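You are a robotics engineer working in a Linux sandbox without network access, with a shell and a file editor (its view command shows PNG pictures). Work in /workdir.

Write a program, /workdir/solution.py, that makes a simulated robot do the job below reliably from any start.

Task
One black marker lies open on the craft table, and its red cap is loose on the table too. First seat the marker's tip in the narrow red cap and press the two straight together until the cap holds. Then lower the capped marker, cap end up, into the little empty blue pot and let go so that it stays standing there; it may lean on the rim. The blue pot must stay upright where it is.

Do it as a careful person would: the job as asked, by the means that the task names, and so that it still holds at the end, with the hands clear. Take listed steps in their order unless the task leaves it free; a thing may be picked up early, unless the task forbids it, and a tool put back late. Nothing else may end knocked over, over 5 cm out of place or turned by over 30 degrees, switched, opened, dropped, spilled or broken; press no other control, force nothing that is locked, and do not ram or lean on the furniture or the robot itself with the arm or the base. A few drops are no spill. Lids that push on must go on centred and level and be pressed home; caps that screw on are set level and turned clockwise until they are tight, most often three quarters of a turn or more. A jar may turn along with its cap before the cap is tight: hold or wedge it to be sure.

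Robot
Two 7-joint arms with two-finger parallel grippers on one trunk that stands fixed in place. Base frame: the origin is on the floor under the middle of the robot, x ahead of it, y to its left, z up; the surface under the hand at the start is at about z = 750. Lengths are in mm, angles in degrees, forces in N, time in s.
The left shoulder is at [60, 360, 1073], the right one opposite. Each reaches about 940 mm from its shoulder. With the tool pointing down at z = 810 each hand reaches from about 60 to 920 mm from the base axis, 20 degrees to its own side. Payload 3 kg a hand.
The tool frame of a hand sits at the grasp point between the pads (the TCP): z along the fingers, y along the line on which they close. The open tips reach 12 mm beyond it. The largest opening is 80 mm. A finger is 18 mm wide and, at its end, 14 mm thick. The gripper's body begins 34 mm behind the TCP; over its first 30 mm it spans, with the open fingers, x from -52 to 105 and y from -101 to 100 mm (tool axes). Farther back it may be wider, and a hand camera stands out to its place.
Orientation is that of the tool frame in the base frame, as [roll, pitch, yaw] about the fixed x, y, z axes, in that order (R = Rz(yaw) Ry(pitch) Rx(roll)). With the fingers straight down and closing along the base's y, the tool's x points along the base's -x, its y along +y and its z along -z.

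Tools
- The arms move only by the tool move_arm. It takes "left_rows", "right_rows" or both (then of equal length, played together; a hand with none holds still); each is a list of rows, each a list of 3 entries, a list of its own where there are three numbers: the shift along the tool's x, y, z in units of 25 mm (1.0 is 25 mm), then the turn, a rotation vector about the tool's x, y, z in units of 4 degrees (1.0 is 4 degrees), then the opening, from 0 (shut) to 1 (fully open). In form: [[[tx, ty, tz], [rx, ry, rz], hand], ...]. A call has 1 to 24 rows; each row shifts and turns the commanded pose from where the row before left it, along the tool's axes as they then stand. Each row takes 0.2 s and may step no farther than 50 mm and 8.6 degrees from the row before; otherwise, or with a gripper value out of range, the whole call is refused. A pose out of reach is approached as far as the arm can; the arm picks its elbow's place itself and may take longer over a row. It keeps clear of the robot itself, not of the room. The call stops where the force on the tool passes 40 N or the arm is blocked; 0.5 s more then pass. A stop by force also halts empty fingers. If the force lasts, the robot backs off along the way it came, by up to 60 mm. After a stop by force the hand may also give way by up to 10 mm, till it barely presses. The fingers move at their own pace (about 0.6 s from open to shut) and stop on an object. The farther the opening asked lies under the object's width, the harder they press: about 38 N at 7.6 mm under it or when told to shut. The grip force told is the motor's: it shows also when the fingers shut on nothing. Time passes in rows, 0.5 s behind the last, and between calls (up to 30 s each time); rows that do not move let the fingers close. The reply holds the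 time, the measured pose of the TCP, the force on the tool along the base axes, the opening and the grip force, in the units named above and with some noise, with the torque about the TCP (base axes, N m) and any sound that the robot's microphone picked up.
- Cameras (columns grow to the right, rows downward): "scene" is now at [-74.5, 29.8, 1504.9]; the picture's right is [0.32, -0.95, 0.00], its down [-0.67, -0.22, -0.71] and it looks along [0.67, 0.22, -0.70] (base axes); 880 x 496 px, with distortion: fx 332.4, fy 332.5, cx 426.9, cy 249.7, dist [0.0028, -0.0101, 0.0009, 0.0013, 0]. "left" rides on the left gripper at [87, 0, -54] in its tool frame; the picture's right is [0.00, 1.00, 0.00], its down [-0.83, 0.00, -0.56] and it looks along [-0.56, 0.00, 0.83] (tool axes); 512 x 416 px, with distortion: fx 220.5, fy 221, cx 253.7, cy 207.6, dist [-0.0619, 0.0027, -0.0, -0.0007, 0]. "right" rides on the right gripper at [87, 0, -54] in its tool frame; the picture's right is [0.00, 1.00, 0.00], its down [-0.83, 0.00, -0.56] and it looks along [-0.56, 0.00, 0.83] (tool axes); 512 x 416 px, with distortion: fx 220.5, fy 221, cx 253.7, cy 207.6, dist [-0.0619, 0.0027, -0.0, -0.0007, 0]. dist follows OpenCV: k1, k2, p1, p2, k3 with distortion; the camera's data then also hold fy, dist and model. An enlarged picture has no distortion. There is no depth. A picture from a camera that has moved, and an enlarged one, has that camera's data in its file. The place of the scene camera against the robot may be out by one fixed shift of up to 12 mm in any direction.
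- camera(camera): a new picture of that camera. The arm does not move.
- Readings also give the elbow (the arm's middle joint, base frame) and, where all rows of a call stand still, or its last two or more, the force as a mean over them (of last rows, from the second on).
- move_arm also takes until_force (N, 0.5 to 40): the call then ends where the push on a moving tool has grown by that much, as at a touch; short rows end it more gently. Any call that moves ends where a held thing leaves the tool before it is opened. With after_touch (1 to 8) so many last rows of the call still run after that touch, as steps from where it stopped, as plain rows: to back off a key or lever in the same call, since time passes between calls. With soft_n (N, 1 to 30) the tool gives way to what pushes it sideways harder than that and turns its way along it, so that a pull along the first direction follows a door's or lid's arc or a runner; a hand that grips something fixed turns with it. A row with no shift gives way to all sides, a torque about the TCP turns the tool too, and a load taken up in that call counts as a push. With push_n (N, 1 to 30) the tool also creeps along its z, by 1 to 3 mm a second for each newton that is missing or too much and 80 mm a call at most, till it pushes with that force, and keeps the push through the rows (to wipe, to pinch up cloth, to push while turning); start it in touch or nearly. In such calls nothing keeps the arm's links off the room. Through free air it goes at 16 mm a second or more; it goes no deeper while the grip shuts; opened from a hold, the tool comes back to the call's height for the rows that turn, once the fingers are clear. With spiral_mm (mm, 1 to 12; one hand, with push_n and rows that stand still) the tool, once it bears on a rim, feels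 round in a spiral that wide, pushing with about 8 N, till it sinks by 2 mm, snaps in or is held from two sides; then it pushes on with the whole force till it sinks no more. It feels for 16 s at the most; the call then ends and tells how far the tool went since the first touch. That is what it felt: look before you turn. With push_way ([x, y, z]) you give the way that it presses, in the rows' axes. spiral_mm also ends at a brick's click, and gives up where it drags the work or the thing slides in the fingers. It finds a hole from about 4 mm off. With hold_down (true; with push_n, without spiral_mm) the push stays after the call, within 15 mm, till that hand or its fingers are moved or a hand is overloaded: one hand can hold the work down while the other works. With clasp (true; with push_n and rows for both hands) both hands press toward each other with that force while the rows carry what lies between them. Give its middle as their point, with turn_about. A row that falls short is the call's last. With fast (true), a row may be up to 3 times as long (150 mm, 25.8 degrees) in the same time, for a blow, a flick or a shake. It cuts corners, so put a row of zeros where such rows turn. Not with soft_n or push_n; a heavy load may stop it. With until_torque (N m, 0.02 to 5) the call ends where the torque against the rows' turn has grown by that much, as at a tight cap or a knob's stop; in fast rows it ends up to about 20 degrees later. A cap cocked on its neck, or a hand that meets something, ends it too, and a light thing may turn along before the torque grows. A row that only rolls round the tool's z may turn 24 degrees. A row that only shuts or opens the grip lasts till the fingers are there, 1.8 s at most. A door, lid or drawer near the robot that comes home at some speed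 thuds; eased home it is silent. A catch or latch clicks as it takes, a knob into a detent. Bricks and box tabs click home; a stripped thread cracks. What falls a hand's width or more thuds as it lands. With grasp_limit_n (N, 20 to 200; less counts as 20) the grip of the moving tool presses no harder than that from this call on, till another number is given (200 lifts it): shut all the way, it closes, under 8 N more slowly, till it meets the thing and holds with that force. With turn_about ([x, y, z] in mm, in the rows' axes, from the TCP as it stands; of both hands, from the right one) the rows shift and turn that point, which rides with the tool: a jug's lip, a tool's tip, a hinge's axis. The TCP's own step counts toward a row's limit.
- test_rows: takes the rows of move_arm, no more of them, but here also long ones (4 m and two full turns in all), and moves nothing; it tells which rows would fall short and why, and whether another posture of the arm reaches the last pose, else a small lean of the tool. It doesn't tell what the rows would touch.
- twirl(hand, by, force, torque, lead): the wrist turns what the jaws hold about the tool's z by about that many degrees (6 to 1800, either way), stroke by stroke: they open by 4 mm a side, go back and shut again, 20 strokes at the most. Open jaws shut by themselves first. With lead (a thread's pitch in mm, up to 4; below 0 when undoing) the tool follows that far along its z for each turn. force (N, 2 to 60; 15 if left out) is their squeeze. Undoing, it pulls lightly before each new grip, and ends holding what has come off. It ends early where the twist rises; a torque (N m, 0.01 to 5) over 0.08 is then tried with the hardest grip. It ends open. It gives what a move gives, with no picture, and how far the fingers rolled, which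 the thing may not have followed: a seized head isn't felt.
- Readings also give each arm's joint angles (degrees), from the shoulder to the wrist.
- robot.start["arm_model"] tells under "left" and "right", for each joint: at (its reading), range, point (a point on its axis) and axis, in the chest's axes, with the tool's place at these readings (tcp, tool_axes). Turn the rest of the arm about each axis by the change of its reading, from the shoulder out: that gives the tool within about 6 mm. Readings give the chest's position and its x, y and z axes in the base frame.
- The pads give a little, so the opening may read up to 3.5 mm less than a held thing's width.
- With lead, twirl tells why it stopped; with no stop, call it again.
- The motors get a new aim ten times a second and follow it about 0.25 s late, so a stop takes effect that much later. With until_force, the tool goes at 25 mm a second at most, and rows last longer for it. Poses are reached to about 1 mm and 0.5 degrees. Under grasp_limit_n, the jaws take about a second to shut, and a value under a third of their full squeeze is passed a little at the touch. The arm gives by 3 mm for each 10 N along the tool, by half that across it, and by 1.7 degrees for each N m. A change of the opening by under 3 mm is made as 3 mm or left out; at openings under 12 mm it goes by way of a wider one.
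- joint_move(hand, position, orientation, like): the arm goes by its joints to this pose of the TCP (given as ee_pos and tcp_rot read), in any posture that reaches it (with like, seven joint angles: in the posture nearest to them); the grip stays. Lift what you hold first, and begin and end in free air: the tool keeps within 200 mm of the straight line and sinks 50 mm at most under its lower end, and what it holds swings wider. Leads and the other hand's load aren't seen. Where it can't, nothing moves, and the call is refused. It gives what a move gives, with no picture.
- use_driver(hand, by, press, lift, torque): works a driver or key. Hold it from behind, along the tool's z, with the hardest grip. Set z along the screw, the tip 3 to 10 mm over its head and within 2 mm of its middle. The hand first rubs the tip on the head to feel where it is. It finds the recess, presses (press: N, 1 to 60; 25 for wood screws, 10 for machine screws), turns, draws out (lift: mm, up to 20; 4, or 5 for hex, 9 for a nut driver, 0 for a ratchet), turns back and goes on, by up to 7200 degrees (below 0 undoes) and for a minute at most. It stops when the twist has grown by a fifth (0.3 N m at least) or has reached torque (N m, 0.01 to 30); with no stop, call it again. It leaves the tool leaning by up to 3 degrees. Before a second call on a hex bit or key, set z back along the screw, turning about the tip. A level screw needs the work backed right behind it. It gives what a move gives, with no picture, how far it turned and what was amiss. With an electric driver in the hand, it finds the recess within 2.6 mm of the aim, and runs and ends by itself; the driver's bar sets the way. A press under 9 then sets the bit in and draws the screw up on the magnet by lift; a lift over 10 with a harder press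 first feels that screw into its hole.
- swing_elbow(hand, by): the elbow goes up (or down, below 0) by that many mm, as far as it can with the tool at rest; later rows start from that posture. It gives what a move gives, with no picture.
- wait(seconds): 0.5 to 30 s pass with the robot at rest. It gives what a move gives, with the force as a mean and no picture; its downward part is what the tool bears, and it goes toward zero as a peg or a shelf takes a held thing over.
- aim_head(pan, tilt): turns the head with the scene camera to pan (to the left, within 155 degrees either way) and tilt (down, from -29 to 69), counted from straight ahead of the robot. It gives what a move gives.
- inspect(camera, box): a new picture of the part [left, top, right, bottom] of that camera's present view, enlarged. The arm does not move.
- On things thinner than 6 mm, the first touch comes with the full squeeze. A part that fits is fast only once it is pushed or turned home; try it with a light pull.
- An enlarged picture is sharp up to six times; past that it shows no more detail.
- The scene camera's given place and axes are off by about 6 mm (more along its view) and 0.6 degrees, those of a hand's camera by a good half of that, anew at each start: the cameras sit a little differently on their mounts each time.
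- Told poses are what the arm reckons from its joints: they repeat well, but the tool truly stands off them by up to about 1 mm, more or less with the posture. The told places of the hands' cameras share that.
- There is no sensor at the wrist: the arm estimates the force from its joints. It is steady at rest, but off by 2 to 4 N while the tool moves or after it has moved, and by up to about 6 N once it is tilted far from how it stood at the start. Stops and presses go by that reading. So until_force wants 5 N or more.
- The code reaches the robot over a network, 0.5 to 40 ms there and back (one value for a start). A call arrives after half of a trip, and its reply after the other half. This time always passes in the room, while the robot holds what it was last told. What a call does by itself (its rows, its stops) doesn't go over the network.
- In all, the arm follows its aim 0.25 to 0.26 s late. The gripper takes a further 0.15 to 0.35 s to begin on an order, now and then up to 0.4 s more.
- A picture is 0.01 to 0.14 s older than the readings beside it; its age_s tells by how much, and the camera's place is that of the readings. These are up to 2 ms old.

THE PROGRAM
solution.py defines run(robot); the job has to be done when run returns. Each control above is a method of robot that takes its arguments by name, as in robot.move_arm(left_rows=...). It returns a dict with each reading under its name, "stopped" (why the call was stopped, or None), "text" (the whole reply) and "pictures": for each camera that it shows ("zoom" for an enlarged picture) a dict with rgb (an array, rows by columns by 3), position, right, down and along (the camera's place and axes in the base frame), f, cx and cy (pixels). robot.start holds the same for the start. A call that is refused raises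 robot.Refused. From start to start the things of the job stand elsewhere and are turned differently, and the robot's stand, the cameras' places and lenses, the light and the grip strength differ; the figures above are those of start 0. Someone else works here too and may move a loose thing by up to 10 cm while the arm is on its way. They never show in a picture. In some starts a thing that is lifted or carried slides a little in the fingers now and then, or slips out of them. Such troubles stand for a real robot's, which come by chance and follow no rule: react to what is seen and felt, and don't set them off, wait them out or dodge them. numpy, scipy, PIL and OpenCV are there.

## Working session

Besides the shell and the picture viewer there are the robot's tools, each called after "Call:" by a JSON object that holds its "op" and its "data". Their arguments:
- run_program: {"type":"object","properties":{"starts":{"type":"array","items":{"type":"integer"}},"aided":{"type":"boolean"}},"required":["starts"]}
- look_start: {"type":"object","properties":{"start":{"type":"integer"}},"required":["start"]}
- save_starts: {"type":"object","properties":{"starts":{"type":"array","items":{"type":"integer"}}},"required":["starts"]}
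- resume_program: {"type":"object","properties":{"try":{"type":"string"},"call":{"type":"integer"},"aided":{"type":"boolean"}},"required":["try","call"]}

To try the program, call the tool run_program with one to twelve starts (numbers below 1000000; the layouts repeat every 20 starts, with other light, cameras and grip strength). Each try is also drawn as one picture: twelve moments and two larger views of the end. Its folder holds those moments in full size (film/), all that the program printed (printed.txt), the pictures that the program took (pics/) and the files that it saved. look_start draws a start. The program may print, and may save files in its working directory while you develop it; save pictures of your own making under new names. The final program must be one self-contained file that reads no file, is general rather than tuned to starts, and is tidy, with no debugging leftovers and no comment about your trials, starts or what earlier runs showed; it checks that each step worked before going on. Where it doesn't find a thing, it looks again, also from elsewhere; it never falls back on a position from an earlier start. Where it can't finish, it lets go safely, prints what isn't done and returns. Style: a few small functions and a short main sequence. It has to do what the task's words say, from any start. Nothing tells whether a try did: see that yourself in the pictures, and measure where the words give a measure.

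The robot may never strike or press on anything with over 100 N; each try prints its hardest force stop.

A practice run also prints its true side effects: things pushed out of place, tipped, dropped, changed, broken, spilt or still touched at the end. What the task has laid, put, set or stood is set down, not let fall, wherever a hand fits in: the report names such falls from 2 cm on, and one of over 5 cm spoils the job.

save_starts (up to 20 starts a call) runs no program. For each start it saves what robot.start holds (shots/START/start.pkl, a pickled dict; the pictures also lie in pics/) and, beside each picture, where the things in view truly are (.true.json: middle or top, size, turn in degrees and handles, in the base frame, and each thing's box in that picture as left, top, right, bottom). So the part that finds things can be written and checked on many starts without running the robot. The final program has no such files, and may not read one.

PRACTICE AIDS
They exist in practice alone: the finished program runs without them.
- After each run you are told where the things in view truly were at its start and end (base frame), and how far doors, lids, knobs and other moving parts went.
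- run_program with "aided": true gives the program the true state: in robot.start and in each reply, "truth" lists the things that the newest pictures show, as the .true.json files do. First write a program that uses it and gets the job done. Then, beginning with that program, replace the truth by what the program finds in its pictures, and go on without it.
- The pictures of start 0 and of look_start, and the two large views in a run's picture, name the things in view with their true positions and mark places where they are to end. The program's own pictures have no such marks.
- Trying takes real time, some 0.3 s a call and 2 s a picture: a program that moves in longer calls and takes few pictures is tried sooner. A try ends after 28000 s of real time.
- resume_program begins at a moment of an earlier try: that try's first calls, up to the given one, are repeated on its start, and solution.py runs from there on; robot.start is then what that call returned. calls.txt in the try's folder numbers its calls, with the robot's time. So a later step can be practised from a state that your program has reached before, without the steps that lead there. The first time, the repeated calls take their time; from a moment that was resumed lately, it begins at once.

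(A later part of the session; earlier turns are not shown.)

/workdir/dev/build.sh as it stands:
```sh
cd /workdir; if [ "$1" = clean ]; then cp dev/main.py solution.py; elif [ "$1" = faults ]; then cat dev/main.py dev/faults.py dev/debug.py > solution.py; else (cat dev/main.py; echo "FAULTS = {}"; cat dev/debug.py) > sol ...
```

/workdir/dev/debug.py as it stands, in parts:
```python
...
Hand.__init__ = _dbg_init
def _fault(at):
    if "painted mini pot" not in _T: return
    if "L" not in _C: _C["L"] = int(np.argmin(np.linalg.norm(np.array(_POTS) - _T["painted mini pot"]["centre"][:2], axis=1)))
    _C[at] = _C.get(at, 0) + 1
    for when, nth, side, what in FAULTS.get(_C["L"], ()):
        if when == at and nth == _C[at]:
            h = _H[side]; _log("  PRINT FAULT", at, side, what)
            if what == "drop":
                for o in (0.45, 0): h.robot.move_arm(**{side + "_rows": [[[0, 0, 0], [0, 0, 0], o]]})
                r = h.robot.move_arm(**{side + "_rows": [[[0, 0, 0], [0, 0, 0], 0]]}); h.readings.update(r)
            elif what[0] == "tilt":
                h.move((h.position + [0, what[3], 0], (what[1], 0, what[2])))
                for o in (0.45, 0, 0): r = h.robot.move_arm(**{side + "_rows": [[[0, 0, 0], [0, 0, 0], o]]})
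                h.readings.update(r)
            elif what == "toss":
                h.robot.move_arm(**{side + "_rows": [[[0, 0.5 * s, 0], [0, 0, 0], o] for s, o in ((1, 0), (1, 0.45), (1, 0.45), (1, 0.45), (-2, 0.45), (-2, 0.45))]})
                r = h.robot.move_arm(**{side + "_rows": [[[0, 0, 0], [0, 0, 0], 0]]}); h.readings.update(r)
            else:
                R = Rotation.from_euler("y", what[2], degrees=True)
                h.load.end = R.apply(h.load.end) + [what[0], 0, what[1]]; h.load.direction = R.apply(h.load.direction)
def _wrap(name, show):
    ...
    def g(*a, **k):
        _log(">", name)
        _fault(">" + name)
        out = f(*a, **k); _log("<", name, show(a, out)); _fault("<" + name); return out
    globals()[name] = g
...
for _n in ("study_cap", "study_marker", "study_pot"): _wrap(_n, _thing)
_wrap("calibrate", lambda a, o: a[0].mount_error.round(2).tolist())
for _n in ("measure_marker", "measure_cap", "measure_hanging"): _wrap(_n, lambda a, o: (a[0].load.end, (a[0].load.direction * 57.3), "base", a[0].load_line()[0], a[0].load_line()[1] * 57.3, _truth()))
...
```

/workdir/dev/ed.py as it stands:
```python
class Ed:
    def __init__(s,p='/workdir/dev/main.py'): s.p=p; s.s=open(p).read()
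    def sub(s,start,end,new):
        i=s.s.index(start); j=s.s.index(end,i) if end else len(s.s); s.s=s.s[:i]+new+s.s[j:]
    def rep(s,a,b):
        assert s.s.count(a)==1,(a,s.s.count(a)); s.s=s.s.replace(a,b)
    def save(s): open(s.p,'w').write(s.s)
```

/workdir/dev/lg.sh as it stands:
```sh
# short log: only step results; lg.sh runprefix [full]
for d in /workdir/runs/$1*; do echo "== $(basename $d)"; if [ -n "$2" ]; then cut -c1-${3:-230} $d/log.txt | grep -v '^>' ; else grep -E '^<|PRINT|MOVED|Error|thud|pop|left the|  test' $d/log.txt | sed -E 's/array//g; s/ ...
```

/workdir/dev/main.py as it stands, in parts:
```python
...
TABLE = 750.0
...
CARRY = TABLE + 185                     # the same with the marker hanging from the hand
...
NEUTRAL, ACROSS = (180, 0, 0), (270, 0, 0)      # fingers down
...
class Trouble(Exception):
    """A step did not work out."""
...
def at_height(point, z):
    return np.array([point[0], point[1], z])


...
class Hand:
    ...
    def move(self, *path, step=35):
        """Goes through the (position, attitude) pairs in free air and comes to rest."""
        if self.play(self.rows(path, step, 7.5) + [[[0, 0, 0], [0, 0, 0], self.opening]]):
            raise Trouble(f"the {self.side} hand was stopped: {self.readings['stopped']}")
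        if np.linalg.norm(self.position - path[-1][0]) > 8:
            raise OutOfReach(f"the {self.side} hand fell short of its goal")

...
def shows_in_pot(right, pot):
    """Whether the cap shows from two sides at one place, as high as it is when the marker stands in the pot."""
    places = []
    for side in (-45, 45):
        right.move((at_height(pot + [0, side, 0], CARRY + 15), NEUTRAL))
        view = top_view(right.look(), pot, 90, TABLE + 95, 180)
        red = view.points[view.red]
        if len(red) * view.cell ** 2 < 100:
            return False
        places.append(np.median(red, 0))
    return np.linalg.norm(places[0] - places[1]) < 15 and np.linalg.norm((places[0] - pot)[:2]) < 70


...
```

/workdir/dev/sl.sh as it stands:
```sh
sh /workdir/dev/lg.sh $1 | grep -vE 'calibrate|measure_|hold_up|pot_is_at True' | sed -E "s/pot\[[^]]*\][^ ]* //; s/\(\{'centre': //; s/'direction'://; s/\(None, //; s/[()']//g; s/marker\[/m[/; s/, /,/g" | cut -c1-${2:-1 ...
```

Call:
{"op": "run_program", "data": {"starts": [60,63,66,67,68,69,71,74,75,79], "aided": true}}

```text
start 60: the program ran to its end; ended at 121 s after 83 calls; force stops 0; side effects: none; picture: runs/020_start60/film.png
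truly, at the start (base frame, mm): red marker middle [420.0, 7.0, 756.0], turned 180.0 degrees; painted mini pot middle [624.0, -182.0, 770.0], turned -142.0 degrees; royal blue marker cap middle [716.0, 186.0, 858.0], turned 3.0 degrees; lilac marker cap middle [720.0, 174.0, 858.0], turned 160.0 degrees; grey marker cap middle [693.0, 164.0, 845.0], turned -116.0 degrees; ivory marker cap middle [728.0, 196.0, 857.0], turned 30.0 degrees; lemon yellow marker cap middle [680.0, 193.0, 838.0], turned -175.0 degrees; mint marker cap middle [706.0, 148.0, 842.0], turned -126.0 degrees; white marker cap middle [687.0, 219.0, 839.0], turned 165.0 degrees; violet marker cap middle [741.0, 177.0, 849.0], turned -38.0 degrees; salmon marker cap middle [741.0, 161.0, 848.0], turned -87.0 degrees; pale pink marker cap middle [712.0, 236.0, 840.0], turned 7.0 degrees; lime marker cap middle [763.0, 181.0, 850.0], turned -23.0 degrees; grass green marker cap middle [765.0, 214.0, 857.0], turned 144.0 degrees; golden yellow marker cap middle [758.0, 146.0, 847.0], turned -67.0 degrees; petrol marker cap middle [733.0, 245.0, 839.0], turned 38.0 degrees
truly, at the end (base frame, mm): red marker middle [626.0, -165.0, 802.0], turned 86.0 degrees; painted mini pot middle [625.0, -186.0, 770.0], turned -141.0 degrees; red marker cap middle [625.0, -141.0, 843.0], turned -91.0 degrees; clay-filled pot middle [679.0, 367.0, 770.0], turned 30.0 degrees; seed head middle [656.0, 96.0, 794.0], turned 180.0 degrees; statice sprig middle [641.0, 99.0, 793.0], turned 180.0 degrees; clay-filled pot middle [700.0, 442.0, 770.0], turned 180.0 degrees; straw flower middle [670.0, 104.0, 799.0], turned 180.0 degrees; small cotton boll middle [637.0, 109.0, 788.0], turned 180.0 degrees; flat-back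 gem middle [639.0, 83.0, 752.0], turned 180.0 degrees; berry sprig middle [677.0, 115.0, 795.0], turned 180.0 degrees; bunny tail middle [654.0, 123.0, 799.0], turned 180.0 degrees; label sheet middle [812.0, 13.0, 758.0], turned 179.0 degrees; dried flower pot middle [662.0, 112.0, 770.0], turned 180.0 degrees; mint marker cap middle [706.0, 148.0, 842.0], turned -126.0 degrees; sponge middle [575.0, 690.0, 766.0]
The capped marker stands in the blue pot.

start 63: the program ran to its end; ended at 122 s after 87 calls; force stops 0; side effects: none; picture: runs/020_start63/film.png
truly, at the start (base frame, mm): red marker middle [520.0, 107.0, 756.0], turned 180.0 degrees; painted mini pot middle [722.0, -227.0, 770.0], turned 34.0 degrees; red marker cap middle [518.0, 200.0, 770.0], turned 180.0 degrees; statice sprig middle [741.0, 199.0, 793.0], turned 180.0 degrees; small cotton boll middle [737.0, 209.0, 788.0], turned 180.0 degrees; bunny tail middle [754.0, 223.0, 799.0], turned 180.0 degrees; lemon yellow marker cap middle [780.0, 293.0, 838.0], turned -175.0 degrees; grey marker cap middle [793.0, 264.0, 845.0], turned -116.0 degrees; seed head middle [756.0, 196.0, 794.0], turned 180.0 degrees; cotton boll middle [748.0, 237.0, 791.0], turned 180.0 degrees; straw flower middle [770.0, 204.0, 799.0], turned 180.0 degrees; mint marker cap middle [806.0, 248.0, 842.0], turned -126.0 degrees; white marker cap middle [788.0, 319.0, 839.0], turned 165.0 degrees; royal blue marker cap middle [816.0, 286.0, 858.0], turned 3.0 degrees; berry sprig middle [777.0, 215.0, 795.0], turned 180.0 degrees; lilac marker cap middle [820.0, 273.0, 858.0], turned 160.0 degrees
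truly, at the end (base frame, mm): red marker middle [721.0, -206.0, 802.0], turned 93.0 degrees; painted mini pot middle [722.0, -227.0, 770.0], turned 34.0 degrees; red marker cap middle [720.0, -181.0, 842.0], turned -91.0 degrees; clay-filled pot middle [779.0, 467.0, 770.0], turned 30.0 degrees; white marker cap middle [788.0, 319.0, 839.0], turned 165.0 degrees; lemon yellow marker cap middle [780.0, 293.0, 838.0], turned -175.0 degrees; cotton boll middle [748.0, 237.0, 791.0], turned 180.0 degrees; pale pink marker cap middle [812.0, 336.0, 840.0], turned 7.0 degrees; bunny tail middle [754.0, 223.0, 799.0], turned 180.0 degrees; statice sprig middle [741.0, 199.0, 793.0], turned 180.0 degrees; grey marker cap middle [793.0, 264.0, 845.0], turned -116.0 degrees; paper blossom middle [775.0, 241.0, 793.0], turned 180.0 degrees; clay-filled pot middle [800.0, 542.0, 770.0], turned 180.0 degrees; royal blue marker cap middle [816.0, 286.0, 858.0], turned 3.0 degrees; white marker middle [801.0, 293.0, 801.0], turned 165.0 degrees; petrol marker cap middle [833.0, 345.0, 839.0], turned 38.0 degrees
The capped marker stands in the blue pot.

start 66: the program ran to its end; ended at 122 s after 89 calls; force stops 0; side effects: none; picture: runs/020_start66/film.png
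truly, at the start (base frame, mm): red marker middle [520.0, 57.0, 756.0], turned 180.0 degrees; painted mini pot middle [680.0, -288.0, 770.0], turned 120.0 degrees; lemon yellow marker cap middle [780.0, 243.0, 838.0], turned -175.0 degrees; grey marker cap middle [793.0, 214.0, 845.0], turned -116.0 degrees; royal blue marker cap middle [816.0, 236.0, 858.0], turned 3.0 degrees; white marker cap middle [788.0, 269.0, 839.0], turned 165.0 degrees; lilac marker cap middle [820.0, 223.0, 858.0], turned 160.0 degrees; mint marker cap middle [806.0, 198.0, 842.0], turned -126.0 degrees; ivory marker cap middle [828.0, 246.0, 857.0], turned 30.0 degrees; bunny tail middle [754.0, 173.0, 799.0], turned 180.0 degrees; statice sprig middle [741.0, 149.0, 793.0], turned 180.0 degrees; pale pink marker cap middle [812.0, 286.0, 840.0], turned 7.0 degrees; cotton boll middle [748.0, 187.0, 791.0], turned 180.0 degrees; straw flower middle [770.0, 154.0, 799.0], turned 180.0 degrees; small cotton boll middle [737.0, 159.0, 788.0], turned 180.0 degrees; red marker cap middle [518.0, 150.0, 770.0], turned 180.0 degrees
truly, at the end (base frame, mm): red marker middle [683.0, -270.0, 803.0], turned 94.0 degrees; painted mini pot middle [681.0, -291.0, 770.0], turned 119.0 degrees; red marker cap middle [683.0, -246.0, 843.0], turned -90.0 degrees; clay-filled pot middle [779.0, 417.0, 770.0], turned 30.0 degrees; clay-filled pot middle [800.0, 492.0, 770.0], turned 180.0 degrees; white marker cap middle [788.0, 269.0, 839.0], turned 165.0 degrees; lemon yellow marker cap middle [780.0, 243.0, 838.0], turned -175.0 degrees; pale pink marker cap middle [812.0, 286.0, 840.0], turned 7.0 degrees; cotton boll middle [748.0, 187.0, 791.0], turned 180.0 degrees; small cotton boll middle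 [737.0, 159.0, 788.0], turned 180.0 degrees; grey marker cap middle [793.0, 214.0, 845.0], turned -116.0 degrees; bunny tail middle [754.0, 173.0, 799.0], turned 180.0 degrees; petrol marker cap middle [833.0, 295.0, 839.0], turned 38.0 degrees; glitter tube middle [830.0, 347.0, 758.0], turned -167.0 degrees; paper blossom middle [775.0, 191.0, 793.0], turned 180.0 degrees; steel dish middle [829.0, 348.0, 756.0], turned 180.0 degrees
The capped marker stands in the blue pot.

start 67: the program ran to its end; ended at 121 s after 85 calls; force stops 0; side effects: none; picture: runs/020_start67/film.png
truly, at the start (base frame, mm): red marker middle [420.0, 7.0, 756.0], turned 180.0 degrees; painted mini pot middle [494.0, -414.0, 770.0], turned -167.0 degrees; lilac marker cap middle [720.0, 174.0, 858.0], turned 160.0 degrees; grey marker cap middle [693.0, 164.0, 845.0], turned -116.0 degrees; royal blue marker cap middle [716.0, 186.0, 858.0], turned 3.0 degrees; mint marker cap middle [706.0, 148.0, 842.0], turned -126.0 degrees; ivory marker cap middle [728.0, 196.0, 857.0], turned 30.0 degrees; lemon yellow marker cap middle [680.0, 193.0, 838.0], turned -175.0 degrees; salmon marker cap middle [741.0, 161.0, 848.0], turned -87.0 degrees; violet marker cap middle [741.0, 177.0, 849.0], turned -38.0 degrees; golden yellow marker cap middle [758.0, 146.0, 847.0], turned -67.0 degrees; straw flower middle [670.0, 104.0, 799.0], turned 180.0 degrees; white marker cap middle [687.0, 219.0, 839.0], turned 165.0 degrees; magenta marker cap middle [773.0, 148.0, 849.0], turned -77.0 degrees; lime marker cap middle [763.0, 181.0, 850.0], turned -23.0 degrees; bunny tail middle [654.0, 123.0, 799.0], turned 180.0 degrees
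truly, at the end (base frame, mm): red marker middle [494.0, -393.0, 802.0], turned 95.0 degrees; painted mini pot middle [494.0, -414.0, 770.0], turned -167.0 degrees; red marker cap middle [494.0, -369.0, 843.0], turned -90.0 degrees; clay-filled pot middle [679.0, 367.0, 770.0], turned 30.0 degrees; clay-filled pot middle [700.0, 442.0, 770.0], turned 180.0 degrees; sponge middle [575.0, 690.0, 766.0]; white marker cap middle [687.0, 219.0, 839.0], turned 165.0 degrees; pale pink marker cap middle [712.0, 236.0, 840.0], turned 7.0 degrees; clay-filled pot middle [753.0, 382.0, 770.0], turned -40.0 degrees; foam brush middle [727.0, 503.0, 765.0], turned -179.0 degrees; lemon yellow marker cap middle [680.0, 193.0, 838.0], turned -175.0 degrees; glitter tube middle [730.0, 297.0, 758.0], turned -167.0 degrees; foam brush middle [729.0, 515.0, 756.0], turned 161.0 degrees; steel dish middle [729.0, 298.0, 756.0], turned 180.0 degrees; petrol marker cap middle [733.0, 245.0, 839.0], turned 38.0 degrees; clay-filled pot middle [775.0, 457.0, 771.0], turned -110.0 degrees
The capped marker stands in the blue pot.

start 68: the program ran to its end; ended at 118 s after 85 calls; force stops 0; side effects: none; picture: runs/020_start68/film.png
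truly, at the start (base frame, mm): red marker middle [420.0, 57.0, 756.0], turned 180.0 degrees; painted mini pot middle [489.0, -145.0, 770.0], turned -120.0 degrees; lemon yellow marker cap middle [680.0, 243.0, 838.0], turned -175.0 degrees; grey marker cap middle [693.0, 214.0, 845.0], turned -116.0 degrees; white marker cap middle [688.0, 269.0, 839.0], turned 165.0 degrees; royal blue marker cap middle [716.0, 236.0, 858.0], turned 3.0 degrees; lilac marker cap middle [720.0, 224.0, 858.0], turned 160.0 degrees; mint marker cap middle [706.0, 198.0, 842.0], turned -126.0 degrees; ivory marker cap middle [728.0, 246.0, 857.0], turned 30.0 degrees; bunny tail middle [654.0, 173.0, 799.0], turned 180.0 degrees; pale pink marker cap middle [712.0, 286.0, 840.0], turned 7.0 degrees; cotton boll middle [648.0, 187.0, 791.0], turned 180.0 degrees; statice sprig middle [641.0, 149.0, 793.0], turned 180.0 degrees; small cotton boll middle [637.0, 159.0, 788.0], turned 180.0 degrees; straw flower middle [670.0, 154.0, 799.0], turned 180.0 degrees; paper blossom middle [675.0, 191.0, 793.0], turned 180.0 degrees
truly, at the end (base frame, mm): red marker middle [489.0, -124.0, 802.0], turned 97.0 degrees; painted mini pot middle [489.0, -145.0, 770.0], turned -120.0 degrees; red marker cap middle [489.0, -99.0, 842.0], turned -91.0 degrees; clay-filled pot middle [679.0, 417.0, 770.0], turned 30.0 degrees; clay-filled pot middle [700.0, 492.0, 770.0], turned 180.0 degrees; white marker cap middle [688.0, 269.0, 839.0], turned 165.0 degrees; lemon yellow marker cap middle [680.0, 243.0, 838.0], turned -175.0 degrees; pale pink marker cap middle [712.0, 286.0, 840.0], turned 7.0 degrees; petrol marker cap middle [733.0, 295.0, 839.0], turned 38.0 degrees; glitter tube middle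 [730.0, 347.0, 758.0], turned -167.0 degrees; statice sprig middle [641.0, 149.0, 793.0], turned 180.0 degrees; steel dish middle [729.0, 348.0, 756.0], turned 180.0 degrees; cotton boll middle [648.0, 187.0, 791.0], turned 180.0 degrees; grey marker cap middle [693.0, 214.0, 845.0], turned -116.0 degrees; petrol marker middle [717.0, 272.0, 802.0], turned 38.0 degrees; clay-filled pot middle [753.0, 432.0, 770.0], turned -40.0 degrees
The capped marker stands in the blue pot.

start 69: the program ran to its end; ended at 122 s after 92 calls; force stops 0; side effects: none; picture: runs/020_start69/film.png
truly, at the start (base frame, mm): red marker middle [520.0, 57.0, 756.0], turned 180.0 degrees; painted mini pot middle [491.0, -238.0, 770.0], turned -160.0 degrees; red marker cap middle [518.0, 150.0, 770.0], turned 180.0 degrees; statice sprig middle [741.0, 149.0, 793.0], turned 180.0 degrees; small cotton boll middle [737.0, 159.0, 788.0], turned 180.0 degrees; bunny tail middle [754.0, 173.0, 799.0], turned 180.0 degrees; seed head middle [756.0, 146.0, 794.0], turned 180.0 degrees; cotton boll middle [748.0, 187.0, 791.0], turned 180.0 degrees; straw flower middle [770.0, 154.0, 799.0], turned 180.0 degrees; grey marker cap middle [793.0, 214.0, 845.0], turned -116.0 degrees; lemon yellow marker cap middle [780.0, 243.0, 838.0], turned -175.0 degrees; berry sprig middle [777.0, 165.0, 795.0], turned 180.0 degrees; paper blossom middle [775.0, 191.0, 793.0], turned 180.0 degrees; mint marker cap middle [806.0, 198.0, 842.0], turned -126.0 degrees; dried flower pot middle [762.0, 162.0, 770.0], turned 180.0 degrees; white marker cap middle [788.0, 269.0, 839.0], turned 165.0 degrees
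truly, at the end (base frame, mm): red marker middle [493.0, -220.0, 802.0], turned 85.0 degrees; painted mini pot middle [492.0, -241.0, 770.0], turned -160.0 degrees; red marker cap middle [493.0, -195.0, 843.0], turned -90.0 degrees; clay-filled pot middle [779.0, 417.0, 770.0], turned 30.0 degrees; clay-filled pot middle [800.0, 492.0, 770.0], turned 180.0 degrees; white marker cap middle [788.0, 269.0, 839.0], turned 165.0 degrees; lemon yellow marker cap middle [780.0, 243.0, 838.0], turned -175.0 degrees; pale pink marker cap middle [812.0, 286.0, 840.0], turned 7.0 degrees; cotton boll middle [748.0, 187.0, 791.0], turned 180.0 degrees; small cotton boll middle [737.0, 159.0, 788.0], turned 180.0 degrees; grey marker cap middle [793.0, 214.0, 845.0], turned -116.0 degrees; bunny tail middle [754.0, 173.0, 799.0], turned 180.0 degrees; petrol marker cap middle [833.0, 295.0, 839.0], turned 38.0 degrees; paper blossom middle [775.0, 191.0, 793.0], turned 180.0 degrees; glitter tube middle [830.0, 347.0, 758.0], turned -167.0 degrees; steel dish middle [829.0, 348.0, 756.0], turned 180.0 degrees
The capped marker stands in the blue pot.

start 71: the program ran to its end; ended at 122 s after 88 calls; force stops 0; side effects: none; picture: runs/020_start71/film.png
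truly, at the start (base frame, mm): red marker middle [470.0, 107.0, 756.0], turned 180.0 degrees; painted mini pot middle [580.0, -126.0, 770.0], turned -120.0 degrees; lemon yellow marker cap middle [730.0, 293.0, 838.0], turned -175.0 degrees; grey marker cap middle [743.0, 264.0, 845.0], turned -116.0 degrees; bunny tail middle [704.0, 223.0, 799.0], turned 180.0 degrees; statice sprig middle [691.0, 199.0, 793.0], turned 180.0 degrees; white marker cap middle [738.0, 319.0, 839.0], turned 165.0 degrees; small cotton boll middle [687.0, 209.0, 788.0], turned 180.0 degrees; red marker cap middle [468.0, 200.0, 770.0], turned 180.0 degrees; cotton boll middle [698.0, 237.0, 791.0], turned 180.0 degrees; royal blue marker cap middle [766.0, 286.0, 858.0], turned 3.0 degrees; mint marker cap middle [756.0, 248.0, 842.0], turned -126.0 degrees; lilac marker cap middle [770.0, 274.0, 858.0], turned 160.0 degrees; straw flower middle [720.0, 204.0, 799.0], turned 180.0 degrees; seed head middle [706.0, 196.0, 794.0], turned 180.0 degrees; ivory marker cap middle [778.0, 296.0, 857.0], turned 30.0 degrees
truly, at the end (base frame, mm): red marker middle [580.0, -107.0, 802.0], turned 88.0 degrees; painted mini pot middle [580.0, -128.0, 770.0], turned -120.0 degrees; red marker cap middle [580.0, -82.0, 842.0], turned -92.0 degrees; clay-filled pot middle [729.0, 467.0, 770.0], turned 30.0 degrees; white marker cap middle [738.0, 319.0, 839.0], turned 165.0 degrees; lemon yellow marker cap middle [730.0, 293.0, 838.0], turned -175.0 degrees; cotton boll middle [698.0, 237.0, 791.0], turned 180.0 degrees; pale pink marker cap middle [762.0, 336.0, 840.0], turned 7.0 degrees; statice sprig middle [691.0, 199.0, 793.0], turned 180.0 degrees; seed head middle [706.0, 196.0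, 794.0], turned 180.0 degrees; small cotton boll middle [687.0, 209.0, 788.0], turned 180.0 degrees; grey marker cap middle [743.0, 264.0, 845.0], turned -116.0 degrees; bunny tail middle [704.0, 223.0, 799.0], turned 180.0 degrees; straw flower middle [720.0, 204.0, 799.0], turned 180.0 degrees; paper blossom middle [725.0, 241.0, 793.0], turned 180.0 degrees; royal blue marker cap middle [766.0, 286.0, 858.0], turned 3.0 degrees
The capped marker stands in the blue pot.

start 74: the program ran to its end; ended at 120 s after 85 calls; force stops 0; side effects: none; picture: runs/020_start74/film.png
truly, at the start (base frame, mm): red marker middle [420.0, 57.0, 756.0], turned 180.0 degrees; painted mini pot middle [494.0, -168.0, 770.0], turned -54.0 degrees; royal blue marker cap middle [716.0, 236.0, 858.0], turned 3.0 degrees; lilac marker cap middle [720.0, 224.0, 858.0], turned 160.0 degrees; grey marker cap middle [693.0, 214.0, 845.0], turned -116.0 degrees; lemon yellow marker cap middle [680.0, 243.0, 838.0], turned -175.0 degrees; ivory marker cap middle [728.0, 246.0, 857.0], turned 30.0 degrees; mint marker cap middle [706.0, 198.0, 842.0], turned -126.0 degrees; white marker cap middle [688.0, 269.0, 839.0], turned 165.0 degrees; salmon marker cap middle [741.0, 211.0, 848.0], turned -87.0 degrees; violet marker cap middle [741.0, 227.0, 849.0], turned -38.0 degrees; pale pink marker cap middle [712.0, 286.0, 840.0], turned 7.0 degrees; golden yellow marker cap middle [758.0, 196.0, 847.0], turned -67.0 degrees; lime marker cap middle [763.0, 231.0, 850.0], turned -23.0 degrees; grass green marker cap middle [765.0, 264.0, 857.0], turned 144.0 degrees; magenta marker cap middle [773.0, 198.0, 849.0], turned -77.0 degrees
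truly, at the end (base frame, mm): red marker middle [495.0, -147.0, 802.0], turned 91.0 degrees; painted mini pot middle [494.0, -168.0, 770.0], turned -54.0 degrees; red marker cap middle [495.0, -123.0, 843.0], turned -94.0 degrees; clay-filled pot middle [679.0, 417.0, 770.0], turned 30.0 degrees; white marker cap middle [688.0, 269.0, 839.0], turned 165.0 degrees; lemon yellow marker cap middle [680.0, 243.0, 838.0], turned -175.0 degrees; pale pink marker cap middle [712.0, 286.0, 840.0], turned 7.0 degrees; petrol marker cap middle [733.0, 295.0, 839.0], turned 38.0 degrees; glitter tube middle [730.0, 347.0, 758.0], turned -167.0 degrees; steel dish middle [729.0, 348.0, 756.0], turned 180.0 degrees; cotton boll middle [648.0, 187.0, 791.0], turned 180.0 degrees; clay-filled pot middle [753.0, 432.0, 770.0], turned -40.0 degrees; petrol marker middle [717.0, 272.0, 802.0], turned 38.0 degrees; grey marker cap middle [693.0, 214.0, 845.0], turned -116.0 degrees; royal blue marker cap middle [716.0, 236.0, 858.0], turned 3.0 degrees; white marker middle [700.0, 243.0, 801.0], turned 165.0 degrees
The capped marker stands in the blue pot.

start 75: the program ran to its end; ended at 119 s after 85 calls; force stops 0; side effects: none; picture: runs/020_start75/film.png
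truly, at the start (base frame, mm): red marker middle [420.0, 107.0, 756.0], turned 180.0 degrees; painted mini pot middle [501.0, -251.0, 770.0], turned 90.0 degrees; royal blue marker cap middle [716.0, 286.0, 858.0], turned 3.0 degrees; lilac marker cap middle [720.0, 274.0, 858.0], turned 160.0 degrees; grey marker cap middle [693.0, 264.0, 845.0], turned -116.0 degrees; lemon yellow marker cap middle [680.0, 293.0, 838.0], turned -175.0 degrees; ivory marker cap middle [728.0, 296.0, 857.0], turned 30.0 degrees; mint marker cap middle [706.0, 248.0, 842.0], turned -126.0 degrees; white marker cap middle [688.0, 319.0, 839.0], turned 165.0 degrees; salmon marker cap middle [741.0, 261.0, 848.0], turned -87.0 degrees; violet marker cap middle [741.0, 277.0, 849.0], turned -38.0 degrees; pale pink marker cap middle [712.0, 336.0, 840.0], turned 7.0 degrees; golden yellow marker cap middle [758.0, 246.0, 847.0], turned -67.0 degrees; lime marker cap middle [763.0, 281.0, 850.0], turned -23.0 degrees; grass green marker cap middle [765.0, 314.0, 857.0], turned 144.0 degrees; bunny tail middle [654.0, 223.0, 799.0], turned 180.0 degrees
truly, at the end (base frame, mm): red marker middle [501.0, -232.0, 802.0], turned 80.0 degrees; painted mini pot middle [501.0, -253.0, 770.0], turned 90.0 degrees; red marker cap middle [501.0, -207.0, 842.0], turned -93.0 degrees; clay-filled pot middle [679.0, 467.0, 770.0], turned 30.0 degrees; white marker cap middle [688.0, 319.0, 839.0], turned 165.0 degrees; lemon yellow marker cap middle [680.0, 293.0, 838.0], turned -175.0 degrees; pale pink marker cap middle [712.0, 336.0, 840.0], turned 7.0 degrees; cotton boll middle [648.0, 237.0, 791.0], turned 180.0 degrees; grey marker cap middle [693.0, 264.0, 845.0], turned -116.0 degrees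; petrol marker cap middle [733.0, 345.0, 839.0], turned 38.0 degrees; royal blue marker cap middle [716.0, 286.0, 858.0], turned 3.0 degrees; bunny tail middle [654.0, 223.0, 799.0], turned 180.0 degrees; small cotton boll middle [637.0, 209.0, 788.0], turned 180.0 degrees; paper blossom middle [675.0, 241.0, 793.0], turned 180.0 degrees; white marker middle [701.0, 293.0, 801.0], turned 165.0 degrees; ivory marker cap middle [728.0, 296.0, 857.0], turned 30.0 degrees
The capped marker stands in the blue pot.

start 79: the program ran to its end; ended at 141 s after 102 calls; force stops 0; side effects: none; picture: runs/020_start79/film.png
truly, at the start (base frame, mm): red marker middle [420.0, 7.0, 756.0], turned 180.0 degrees; painted mini pot middle [407.0, -377.0, 770.0], turned 38.0 degrees; red marker cap middle [418.0, 100.0, 770.0], turned 180.0 degrees; statice sprig middle [641.0, 99.0, 793.0], turned 180.0 degrees; small cotton boll middle [637.0, 109.0, 788.0], turned 180.0 degrees; bunny tail middle [654.0, 123.0, 799.0], turned 180.0 degrees; seed head middle [656.0, 96.0, 794.0], turned 180.0 degrees; straw flower middle [670.0, 104.0, 799.0], turned 180.0 degrees; cotton boll middle [648.0, 137.0, 791.0], turned 180.0 degrees; grey marker cap middle [693.0, 164.0, 845.0], turned -116.0 degrees; lemon yellow marker cap middle [680.0, 193.0, 838.0], turned -175.0 degrees; mint marker cap middle [706.0, 148.0, 842.0], turned -126.0 degrees; berry sprig middle [677.0, 115.0, 795.0], turned 180.0 degrees; paper blossom middle [675.0, 141.0, 793.0], turned 180.0 degrees; royal blue marker cap middle [716.0, 186.0, 858.0], turned 3.0 degrees; dried flower pot middle [662.0, 112.0, 770.0], turned 180.0 degrees
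truly, at the end (base frame, mm): red marker middle [409.0, -356.0, 803.0], turned 91.0 degrees; painted mini pot middle [407.0, -377.0, 770.0], turned 38.0 degrees; red marker cap middle [409.0, -333.0, 844.0], turned -90.0 degrees; clay-filled pot middle [679.0, 367.0, 770.0], turned 30.0 degrees; clay-filled pot middle [700.0, 442.0, 770.0], turned 180.0 degrees; sponge middle [575.0, 690.0, 766.0]; white marker cap middle [687.0, 219.0, 839.0], turned 165.0 degrees; pale pink marker cap middle [712.0, 236.0, 840.0], turned 7.0 degrees; foam brush middle [707.0, 528.0, 763.0], turned -164.0 degrees; clay-filled pot middle [753.0, 382.0, 770.0], turned -40.0 degrees; foam brush middle [727.0, 503.0, 765.0], turned -179.0 degrees; lemon yellow marker cap middle [680.0, 193.0, 838.0], turned -175.0 degrees; glitter tube middle [730.0, 297.0, 758.0], turned -167.0 degrees; foam brush middle [729.0, 515.0, 756.0], turned 161.0 degrees; steel dish middle [729.0, 298.0, 756.0], turned 180.0 degrees; petrol marker cap middle [733.0, 245.0, 839.0], turned 38.0 degrees
Trouble: a thing has slipped out of the fingers.
The capped marker stands in the blue pot.
```

```bash
cd /workdir
sh dev/sl.sh 020_start79 170 | grep -v pot_is; grep -h MOVED runs/020*/log.txt; for d in runs/020*; do echo $d $(grep -h "^< calibrate" $d/log.txt | cut -c13-) $(grep -c "^< measure_cap" $d/log.txt) $(grep -h "^< hold_up" $d/log.txt | head -1| grep -o "marker\[[^ ]* [^ ]* [^ ]*") $(grep -h "^< pot_is" $d/log.txt | cut -c13-21); done
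```

```text
== 020_start79
< study_pot [ 408.2,-376.2,790. ]},m[420,7,756]y180t90 cap[418,100,770]y180t0
< study_marker [418.2,4.3,756.1], [ 0.,1.,-0.]},m[420,7,756]y180t90 cap[418,100,770]y180t0
< pick m[419,8,842]y179t90 cap[418,100,770]y180t0
< wears_cap False,m[419,8,842]y179t90 cap[418,100,770]y180t0
< study_cap [420. ,101.4,790. ], [-0.,-0.,-1.]},m[422,431,885]y-90t98 cap[418,100,770]y180t0
< pick m[422,430,885]y-90t98 cap[417,102,837]y-180t1
 #50 t65.4 r n8 uf [448.0,19.5,882.7] [179.9,0.3,-179.7] F [-0.5,-0.8,3.4] w 11.1 0.0 g 22.9 q [ 18 17 26 129 -13 36 53] stopped in row 3 right hand: the held thing left 
PRINT Trouble: a thing has slipped out of the fingers.
< withdraw m[421,431,886]y-90t98 cap[432,60,770]y177t0
< wears_cap False,m[421,431,886]y-90t98 cap[432,60,770]y177t0
< study_cap [433.6,61.6,790. ], [-0.,-0.,-1.]},m[421,430,886]y-90t98 cap[432,60,770]y177t0
< pick m[421,430,886]y-90t98 cap[432,62,835]y178t1
< line_up m[490,-7,876]y1t12 cap[488,-21,946]y-180t12
< press_on m[489,-3,867]y1t12 cap[489,-13,913]y-180t12
< hand_over m[488,-17,873]y1t1 cap[487,-17,920]y-180t1
< study_pot [ 408.1,-376.3,790. ]},m[405,-330,873]y0t1 cap[404,-331,920]y180t1
< enter_pot [ 408.1,-376.3,750.9],m[411,-378,810]y91t2 cap[411,-378,857]y-90t2
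< stand_in_pot m[409,-356,803]y91t32 cap[409,-333,844]y-90t32
< shows_in_pot True,m[409,-356,803]y91t32 cap[409,-333,844]y-90t32
PRINT The capped marker stands in the blue pot.
  !! MOVED #76 painted mini pot [624.0, -182.0, 770.0] -142.0 -> [625.0, -186.0, 770.0] -141.0
  !! MOVED #82 painted mini pot [680.0, -288.0, 770.0] 120.0 -> [681.0, -291.0, 770.0] 119.0
  !! MOVED #85 painted mini pot [491.0, -238.0, 770.0] -160.0 -> [492.0, -241.0, 770.0] -160.0
runs/020_start60 [1.37, 2.05, -0.33, -0.02, -0.16, -0.21] [1.36, 0.51, -3.71, 0.04, -0.29, -0.33] 2 marker[489, -2, 878]y-3t3 (np.True_ (np.True_
runs/020_start63 [-1.3, 5.49, -0.99, 0.17, -0.18, -0.05] [-1.96, -0.14, 0.96, -0.21, -0.01, -0.25] 2 marker[489, 0, 879]y3t1 (np.True_ (np.True_
runs/020_start66 [1.33, -0.64, -2.78, -0.05, 0.0, 0.1] [-0.83, 1.61, 5.79, -0.11, -0.14, -0.28] 3 marker[491, 2, 879]y3t0 (np.True_ (np.True_
runs/020_start67 [3.53, 4.07, -4.22, -0.57, -0.14, -0.11] [2.9, -0.36, -1.37, 0.09, -0.18, -0.03] 2 marker[489, 2, 879]y4t1 (np.True_ (np.True_
runs/020_start68 [3.55, -0.32, -5.02, -0.3, -0.36, -0.17] [1.09, 3.97, 0.68, 0.4, -0.12, -0.42] 2 marker[489, 1, 879]y6t1 (np.True_ (np.True_
runs/020_start69 [-0.66, -1.98, -1.87, -0.13, -0.51, 0.41] [-2.57, 3.07, 3.14, -0.11, 0.07, 0.44] 4 marker[489, 2, 878]y-4t0 (np.True_ (np.True_
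runs/020_start71 [-3.2, -1.89, -3.16, 0.13, -0.23, -0.16] [1.75, 1.71, -0.19, -0.16, 0.06, 0.1] 3 marker[490, -7, 878]y0t10 (np.True_ (np.True_
runs/020_start74 [0.79, -0.27, -4.3, -0.3, 0.07, -0.67] [-1.02, 0.59, 6.13, -0.12, -0.42, 0.13] 2 marker[491, 2, 879]y4t0 (np.True_ (np.True_
runs/020_start75 [0.96, 1.57, 0.34, 0.12, 0.07, -0.27] [-1.31, 1.18, -0.86, -0.22, -0.03, -0.2] 2 marker[489, 2, 879]y-7t0 (np.True_ (np.True_
runs/020_start79 [-0.71, -1.16, -6.13, -0.22, -0.17, -0.09] [2.8, 2.27, -5.81, -0.24, -0.24, 0.05] 2 marker[490, -7, 876]y1t12 (np.True_ (np.True_
```

```bash
cd /workdir; for s in 69 66 71; do sed -n '/^> line_up/,/^< press_on/p' runs/020_start$s/log.txt | grep -E "^< meas|^  #|^< press" | sed -E "s/array//g; s/ +/ /g; s/pot\[[^]]*\][^ ]* //; s/ q \[.*\]//; s/[()']//g" | cut -c1-175; echo; done
```

```text
 #54 t73.0 l n24 uf [490.8, 160.8, 850.1] [132.7, -90.0, -42.3] F [-1.4, -6.4, -2.5] w 11.3 13.9 g 30.9 
 #55 t74.7 l n6 uf [489.0, 9.6, 849.3] [103.2, -90.0, -13.6] F [-0.3, -5.6, -0.1] w 11.3 13.9 g 30.6 
 #56 t76.2 r n5 uf [489.9, -52.9, 968.0] [179.9, 0.1, 179.8] F [1.0, -0.8, 1.9] w 11.3 13.9 g 31.2 
< measure_marker [83.7, -0.3, 9. ], [57.3, 0.1, 1.8], base, [489.3, 0.4, 933. ], [-0.1, -1.8, 57.3], marker[489, 2, 878]y-4t0 cap[487, -53, 957]y180t0
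< measure_cap [ 0.8, -0.2, 31.9], [ 0.1, -0. , 57.3], base, [489.2, -53. , 936.1], [ 0. , 0.1, -57.3], marker[489, 2, 878]y-4t0 cap[487, -53, 957]y180t0
 #59 t78.4 r n7 uf [489.4, -0.7, 973.4] [178.3, 0.4, -179.9] F [1.2, 1.0, -0.7] w 11.3 13.9 g 30.5 
 #60 t79.9 r n5 uf6 [490.3, 0.1, 959.9] [178.3, -0.2, -179.9] F [-0.3, 1.2, 2.0] w 11.3 13.9 g 30.9 
< measure_marker [84.1, -0.5, 6.9], [57.3, -0. , -0.7], base, [489.5, 2.4, 933.4], [ 0. , 0.7, 57.3], marker[489, 2, 878]y-4t0 cap[488, 0, 949]y-180t2
< measure_cap [ 0.2, 0.2, 32.5], [-0.8, -0. , 57.3], base, [490. , 1.3, 927.4], [ 0.6, 1.7, -57.3], marker[489, 2, 878]y-4t0 cap[488, 0, 949]y-180t2
 #63 t81.0 r n2 uf6 [490.9, 1.9, 961.4] [-179.5, -0.6, -180.0] F [-0.9, 1.7, 2.3] w 11.3 13.9 g 31.5 
< measure_marker [84.1, -0.4, 6.6], [57.3, -0. , -0.7], base, [489.4, 2.6, 933.5], [ 0. , 0.7, 57.3], marker[489, 2, 878]y-4t0 cap[488, 2, 950]y180t1
< measure_cap [ 0.5, 0.1, 32.5], [-0.8, -0. , 57.3], base, [490. , 1.7, 928.9], [ 0.2, -0.5, -57.3], marker[489, 2, 878]y-4t0 cap[488, 2, 950]y180t1
 #66 t81.9 r n1 uf6 [489.4, 3.1, 960.8] [-179.2, -1.1, -180.0] F [-0.8, 1.2, 0.2] w 11.3 13.9 g 30.7 
< measure_marker [84.1, -0.4, 6.7], [57.3, -0. , -0.7], base, [489.3, 2.5, 933.5], [ 0. , 0.7, 57.3], marker[489, 2, 878]y-4t0 cap[486, 3, 950]y180t1
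< measure_cap [ 0.4, -0.1, 32.1], [-0.8, -0. , 57.3], base, [488.3, 2.5, 928.7], [ -0.3, -0.8, -57.3], marker[489, 2, 878]y-4t0 cap[486, 3, 950]y180t1
 #69 t85.8 r n17 uf7 [489.7, 3.5, 936.3] [-179.2, -1.0, 180.0] F [-0.5, 0.4, -0.2] w 11.3 13.9 g 30.9 stopped in row 16 right hand: the force on the tool changed by as much as
 #70 t88.2 r n13 uf21 [490.3, 3.5, 931.6] [-179.6, -0.5, -180.0] F [2.0, -0.9, 1.8] w 11.3 13.9 g 31.1 snap stopped in row 10 right hand: the force on the tool changed by as m
< press_on None, marker[489, 3, 873]y-4t0 cap[488, 3, 920]y180t1

 #54 t73.6 l n24 uf [490.9, 160.7, 850.5] [178.6, -89.7, -88.4] F [0.2, -0.5, -0.5] w 11.3 14.0 g 29.0 
 #55 t75.3 l n6 uf [489.8, 9.7, 851.5] [-21.1, -89.7, 111.0] F [2.7, 0.7, 0.2] w 11.3 14.0 g 28.7 
 #56 t76.8 r n5 uf [490.1, -53.8, 970.2] [179.8, -0.1, -179.7] F [-1.9, -0.9, -1.9] w 11.3 14.0 g 28.7 
< measure_marker [81.5, 0.1, 9. ], [57.3, 0. , 0.1], base, [489.6, 1.8, 932.8], [-0.1, 0.2, 57.3], marker[491, 2, 879]y3t0 cap[487, -54, 959]y-180t0
< measure_cap [ 2.9, 0.4, 33.1], [ 0. , 0. , 57.3], base, [487.1, -53.3, 937.1], [ -0.1, 0.2, -57.3], marker[491, 2, 879]y3t0 cap[487, -54, 959]y-180t0
 #59 t78.9 r n7 uf [492.4, 1.1, 974.6] [-179.7, -0.1, 179.7] F [-1.3, -2.6, -1.3] w 11.3 14.0 g 29.0 
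 #60 t80.4 r n5 uf6 [492.7, 2.1, 960.9] [-179.6, 0.4, -179.8] F [0.1, -1.8, 0.4] w 11.3 14.0 g 29.4 
< measure_marker [81.8, 0.2, 6.9], [57.3, -0. , -0.4], base, [489.5, 3.6, 933.2], [-0.1, 0.6, 57.3], marker[491, 2, 879]y3t0 cap[489, 2, 949]y-180t1
< measure_cap [ 2.9, 0.9, 34.1], [ 0. , 0. , 57.3], base, [490. , 2.7, 926.8], [ 0.4, -0.4, -57.3], marker[491, 2, 879]y3t0 cap[489, 2, 949]y-180t1
 #63 t81.3 r n1 uf6 [492.5, 2.9, 962.2] [-179.5, -0.1, 179.7] F [-0.5, -1.3, -0.5] w 11.3 14.0 g 29.4 
< measure_marker [82. , 0.3, 6.9], [57.3, -0. , -0.4], base, [489.4, 3.6, 933.4], [-0.1, 0.6, 57.3], marker[491, 2, 879]y3t0 cap[489, 3, 951]y180t1
< measure_cap [ 2.8, 0.9, 33.7], [-0.7, -0. , 57.3], base, [489.6, 3.6, 928.5], [ 0.6, -0.5, -57.3], marker[491, 2, 879]y3t0 cap[489, 3, 951]y180t1
 #66 t85.5 r n17 uf7 [492.8, 3.5, 936.9] [-179.5, -0.1, 179.7] F [-1.1, -1.5, 0.6] w 11.3 14.0 g 28.7 stopped in row 17 right hand: the force on the tool changed by as much as
 #67 t87.9 r n12 uf21 [492.8, 3.4, 931.9] [-179.9, 0.2, 179.7] F [-0.3, 0.5, 0.7] w 11.3 14.0 g 28.9 snap stopped in row 10 right hand: the force on the tool changed by as muc
< press_on None, marker[491, 3, 873]y3t0 cap[489, 3, 920]y180t0

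 #53 t74.2 l n24 uf [489.3, 160.5, 849.8] [-147.9, -89.8, -122.5] F [0.6, 3.2, -3.8] w 11.0 13.9 g 31.1 
 #54 t75.9 l n6 uf [489.9, 9.4, 849.5] [-95.0, -89.9, -174.9] F [0.5, 3.7, -3.3] w 11.0 13.9 g 31.4 
 #55 t77.4 r n5 uf [490.7, -53.2, 969.2] [179.9, 0.1, 179.7] F [0.1, -1.1, -1.2] w 11.0 13.9 g 31.2 
< measure_marker [85.1, -0.4, 25.1], [56.5, 0.3, 9.5], base, [490.3, -15.5, 934.6], [-0.3, -9.5, 56.5], marker[490, -6, 878]y0t10 cap[489, -54, 957]y180t0
< measure_cap [-0.5, -0.9, 31.6], [ 0.2, 0. , 57.3], base, [491.3, -54.1, 937.6], [ -0.1, 0.1, -57.3], marker[490, -6, 878]y0t10 cap[489, -54, 957]y180t0
 #58 t79.2 r n5 uf [489.5, -20.8, 974.7] [170.8, 0.5, -179.8] F [0.9, 0.0, -1.0] w 11.0 13.9 g 31.2 
 #59 t80.7 r n5 uf6 [489.0, -19.0, 960.5] [170.1, 0.8, -179.8] F [2.0, -0.1, -1.0] w 11.0 13.9 g 31.2 
< measure_marker [85.2, -0.4, 25.6], [56.4, 0.3, 10. ], base, [490.2, -16.3, 934.7], [ -0.4, -10. , 56.4], marker[490, -7, 878]y0t10 cap[487, -18, 949]y-180t10
< measure_cap [-0.6, -0.6, 31. ], [ 0.2, -0. , 57.3], base, [490. , -14.3, 929.9], [ 0.6, 9.9, -56.4], marker[490, -7, 878]y0t10 cap[487, -18, 949]y-180t10
 #62 t81.7 r n1 uf6 [489.9, -20.6, 960.7] [170.1, 0.8, 179.6] F [0.8, 0.4, -0.3] w 11.0 13.9 g 31.2 
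< measure_marker [85. , -0.5, 25.5], [56.4, 0.3, 10. ], base, [490.3, -16.2, 934.5], [ -0.4, -10. , 56.4], marker[490, -7, 878]y0t10 cap[488, -19, 949]y180t10
< measure_cap [-0.5, -0.6, 31. ], [ 0.2, -0. , 57.3], base, [490.9, -15.8, 930.1], [ 0.7, 9.8, -56.4], marker[490, -7, 878]y0t10 cap[488, -19, 949]y180t10
 #65 t85.6 r n17 uf7 [490.1, -15.8, 935.4] [169.7, 0.5, 179.6] F [-0.3, -0.6, 1.2] w 11.0 13.9 g 30.7 stopped in row 16 right hand: the force on the tool changed by as much as
 #66 t88.5 r n13 uf21 [491.4, -13.5, 928.0] [169.6, 0.7, 179.6] F [2.4, 0.2, -0.1] w 11.0 13.9 g 31.4 snap stopped in row 12 right hand: the force on the tool changed by as mu
< press_on None, marker[490, -3, 871]y0t11 cap[489, -12, 917]y180t10
```

```bash
cd /workdir/dev; python3 - <<'E'
from ed import Ed
e=Ed('/workdir/dev/debug.py')
e.rep('def _fault(at):','def _fault(at, out=None):')
e.rep('''            elif what[0] == "tilt":''','''            elif what == "trouble": raise Trouble("simulated")
            elif what[0] == "moved":
                for k in ("centre", "grip", "end"):
                    if hasattr(out, k): setattr(out, k, getattr(out, k) + [what[1], what[2], 0])
            elif what[0] == "tilt":''')
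e.rep('_fault("<" + name); return out','_fault("<" + name, out); return out')
e.rep('_wrap("calibrate"','_wrap("find", lambda a, o: a[1].name)\n_wrap("calibrate"')
e.save()
e=Ed()
e.rep("right.move((at_height(pot + [0, side, 0], CARRY + 15), NEUTRAL))","right.move((at_height(pot + [0, side, 0], TABLE + 220), NEUTRAL))")
e.save()
E
cat > faults.py <<'E'

FAULTS = {
 0: [(">press_on", 1, "right", "trouble")],
 1: [(">enter_pot", 1, "right", "trouble")],
 2: [("<find", 2, "left", ("moved", 22, 10)), ("<find", 4, "right", ("moved", 5, 24)), ("<find", 6, "right", ("moved", -14, 14))],
 3: [("<measure_hanging", 1, "right", "drop")],
 5: [("<pot_is_at", 1, "right", "drop")],
 7: [("<hold_up", 1, "left", "drop")],
}
E
sed -i "s/calibrate|/calibrate|< find|/" sl.sh; sh build.sh faults
```

```text
(no output)
```

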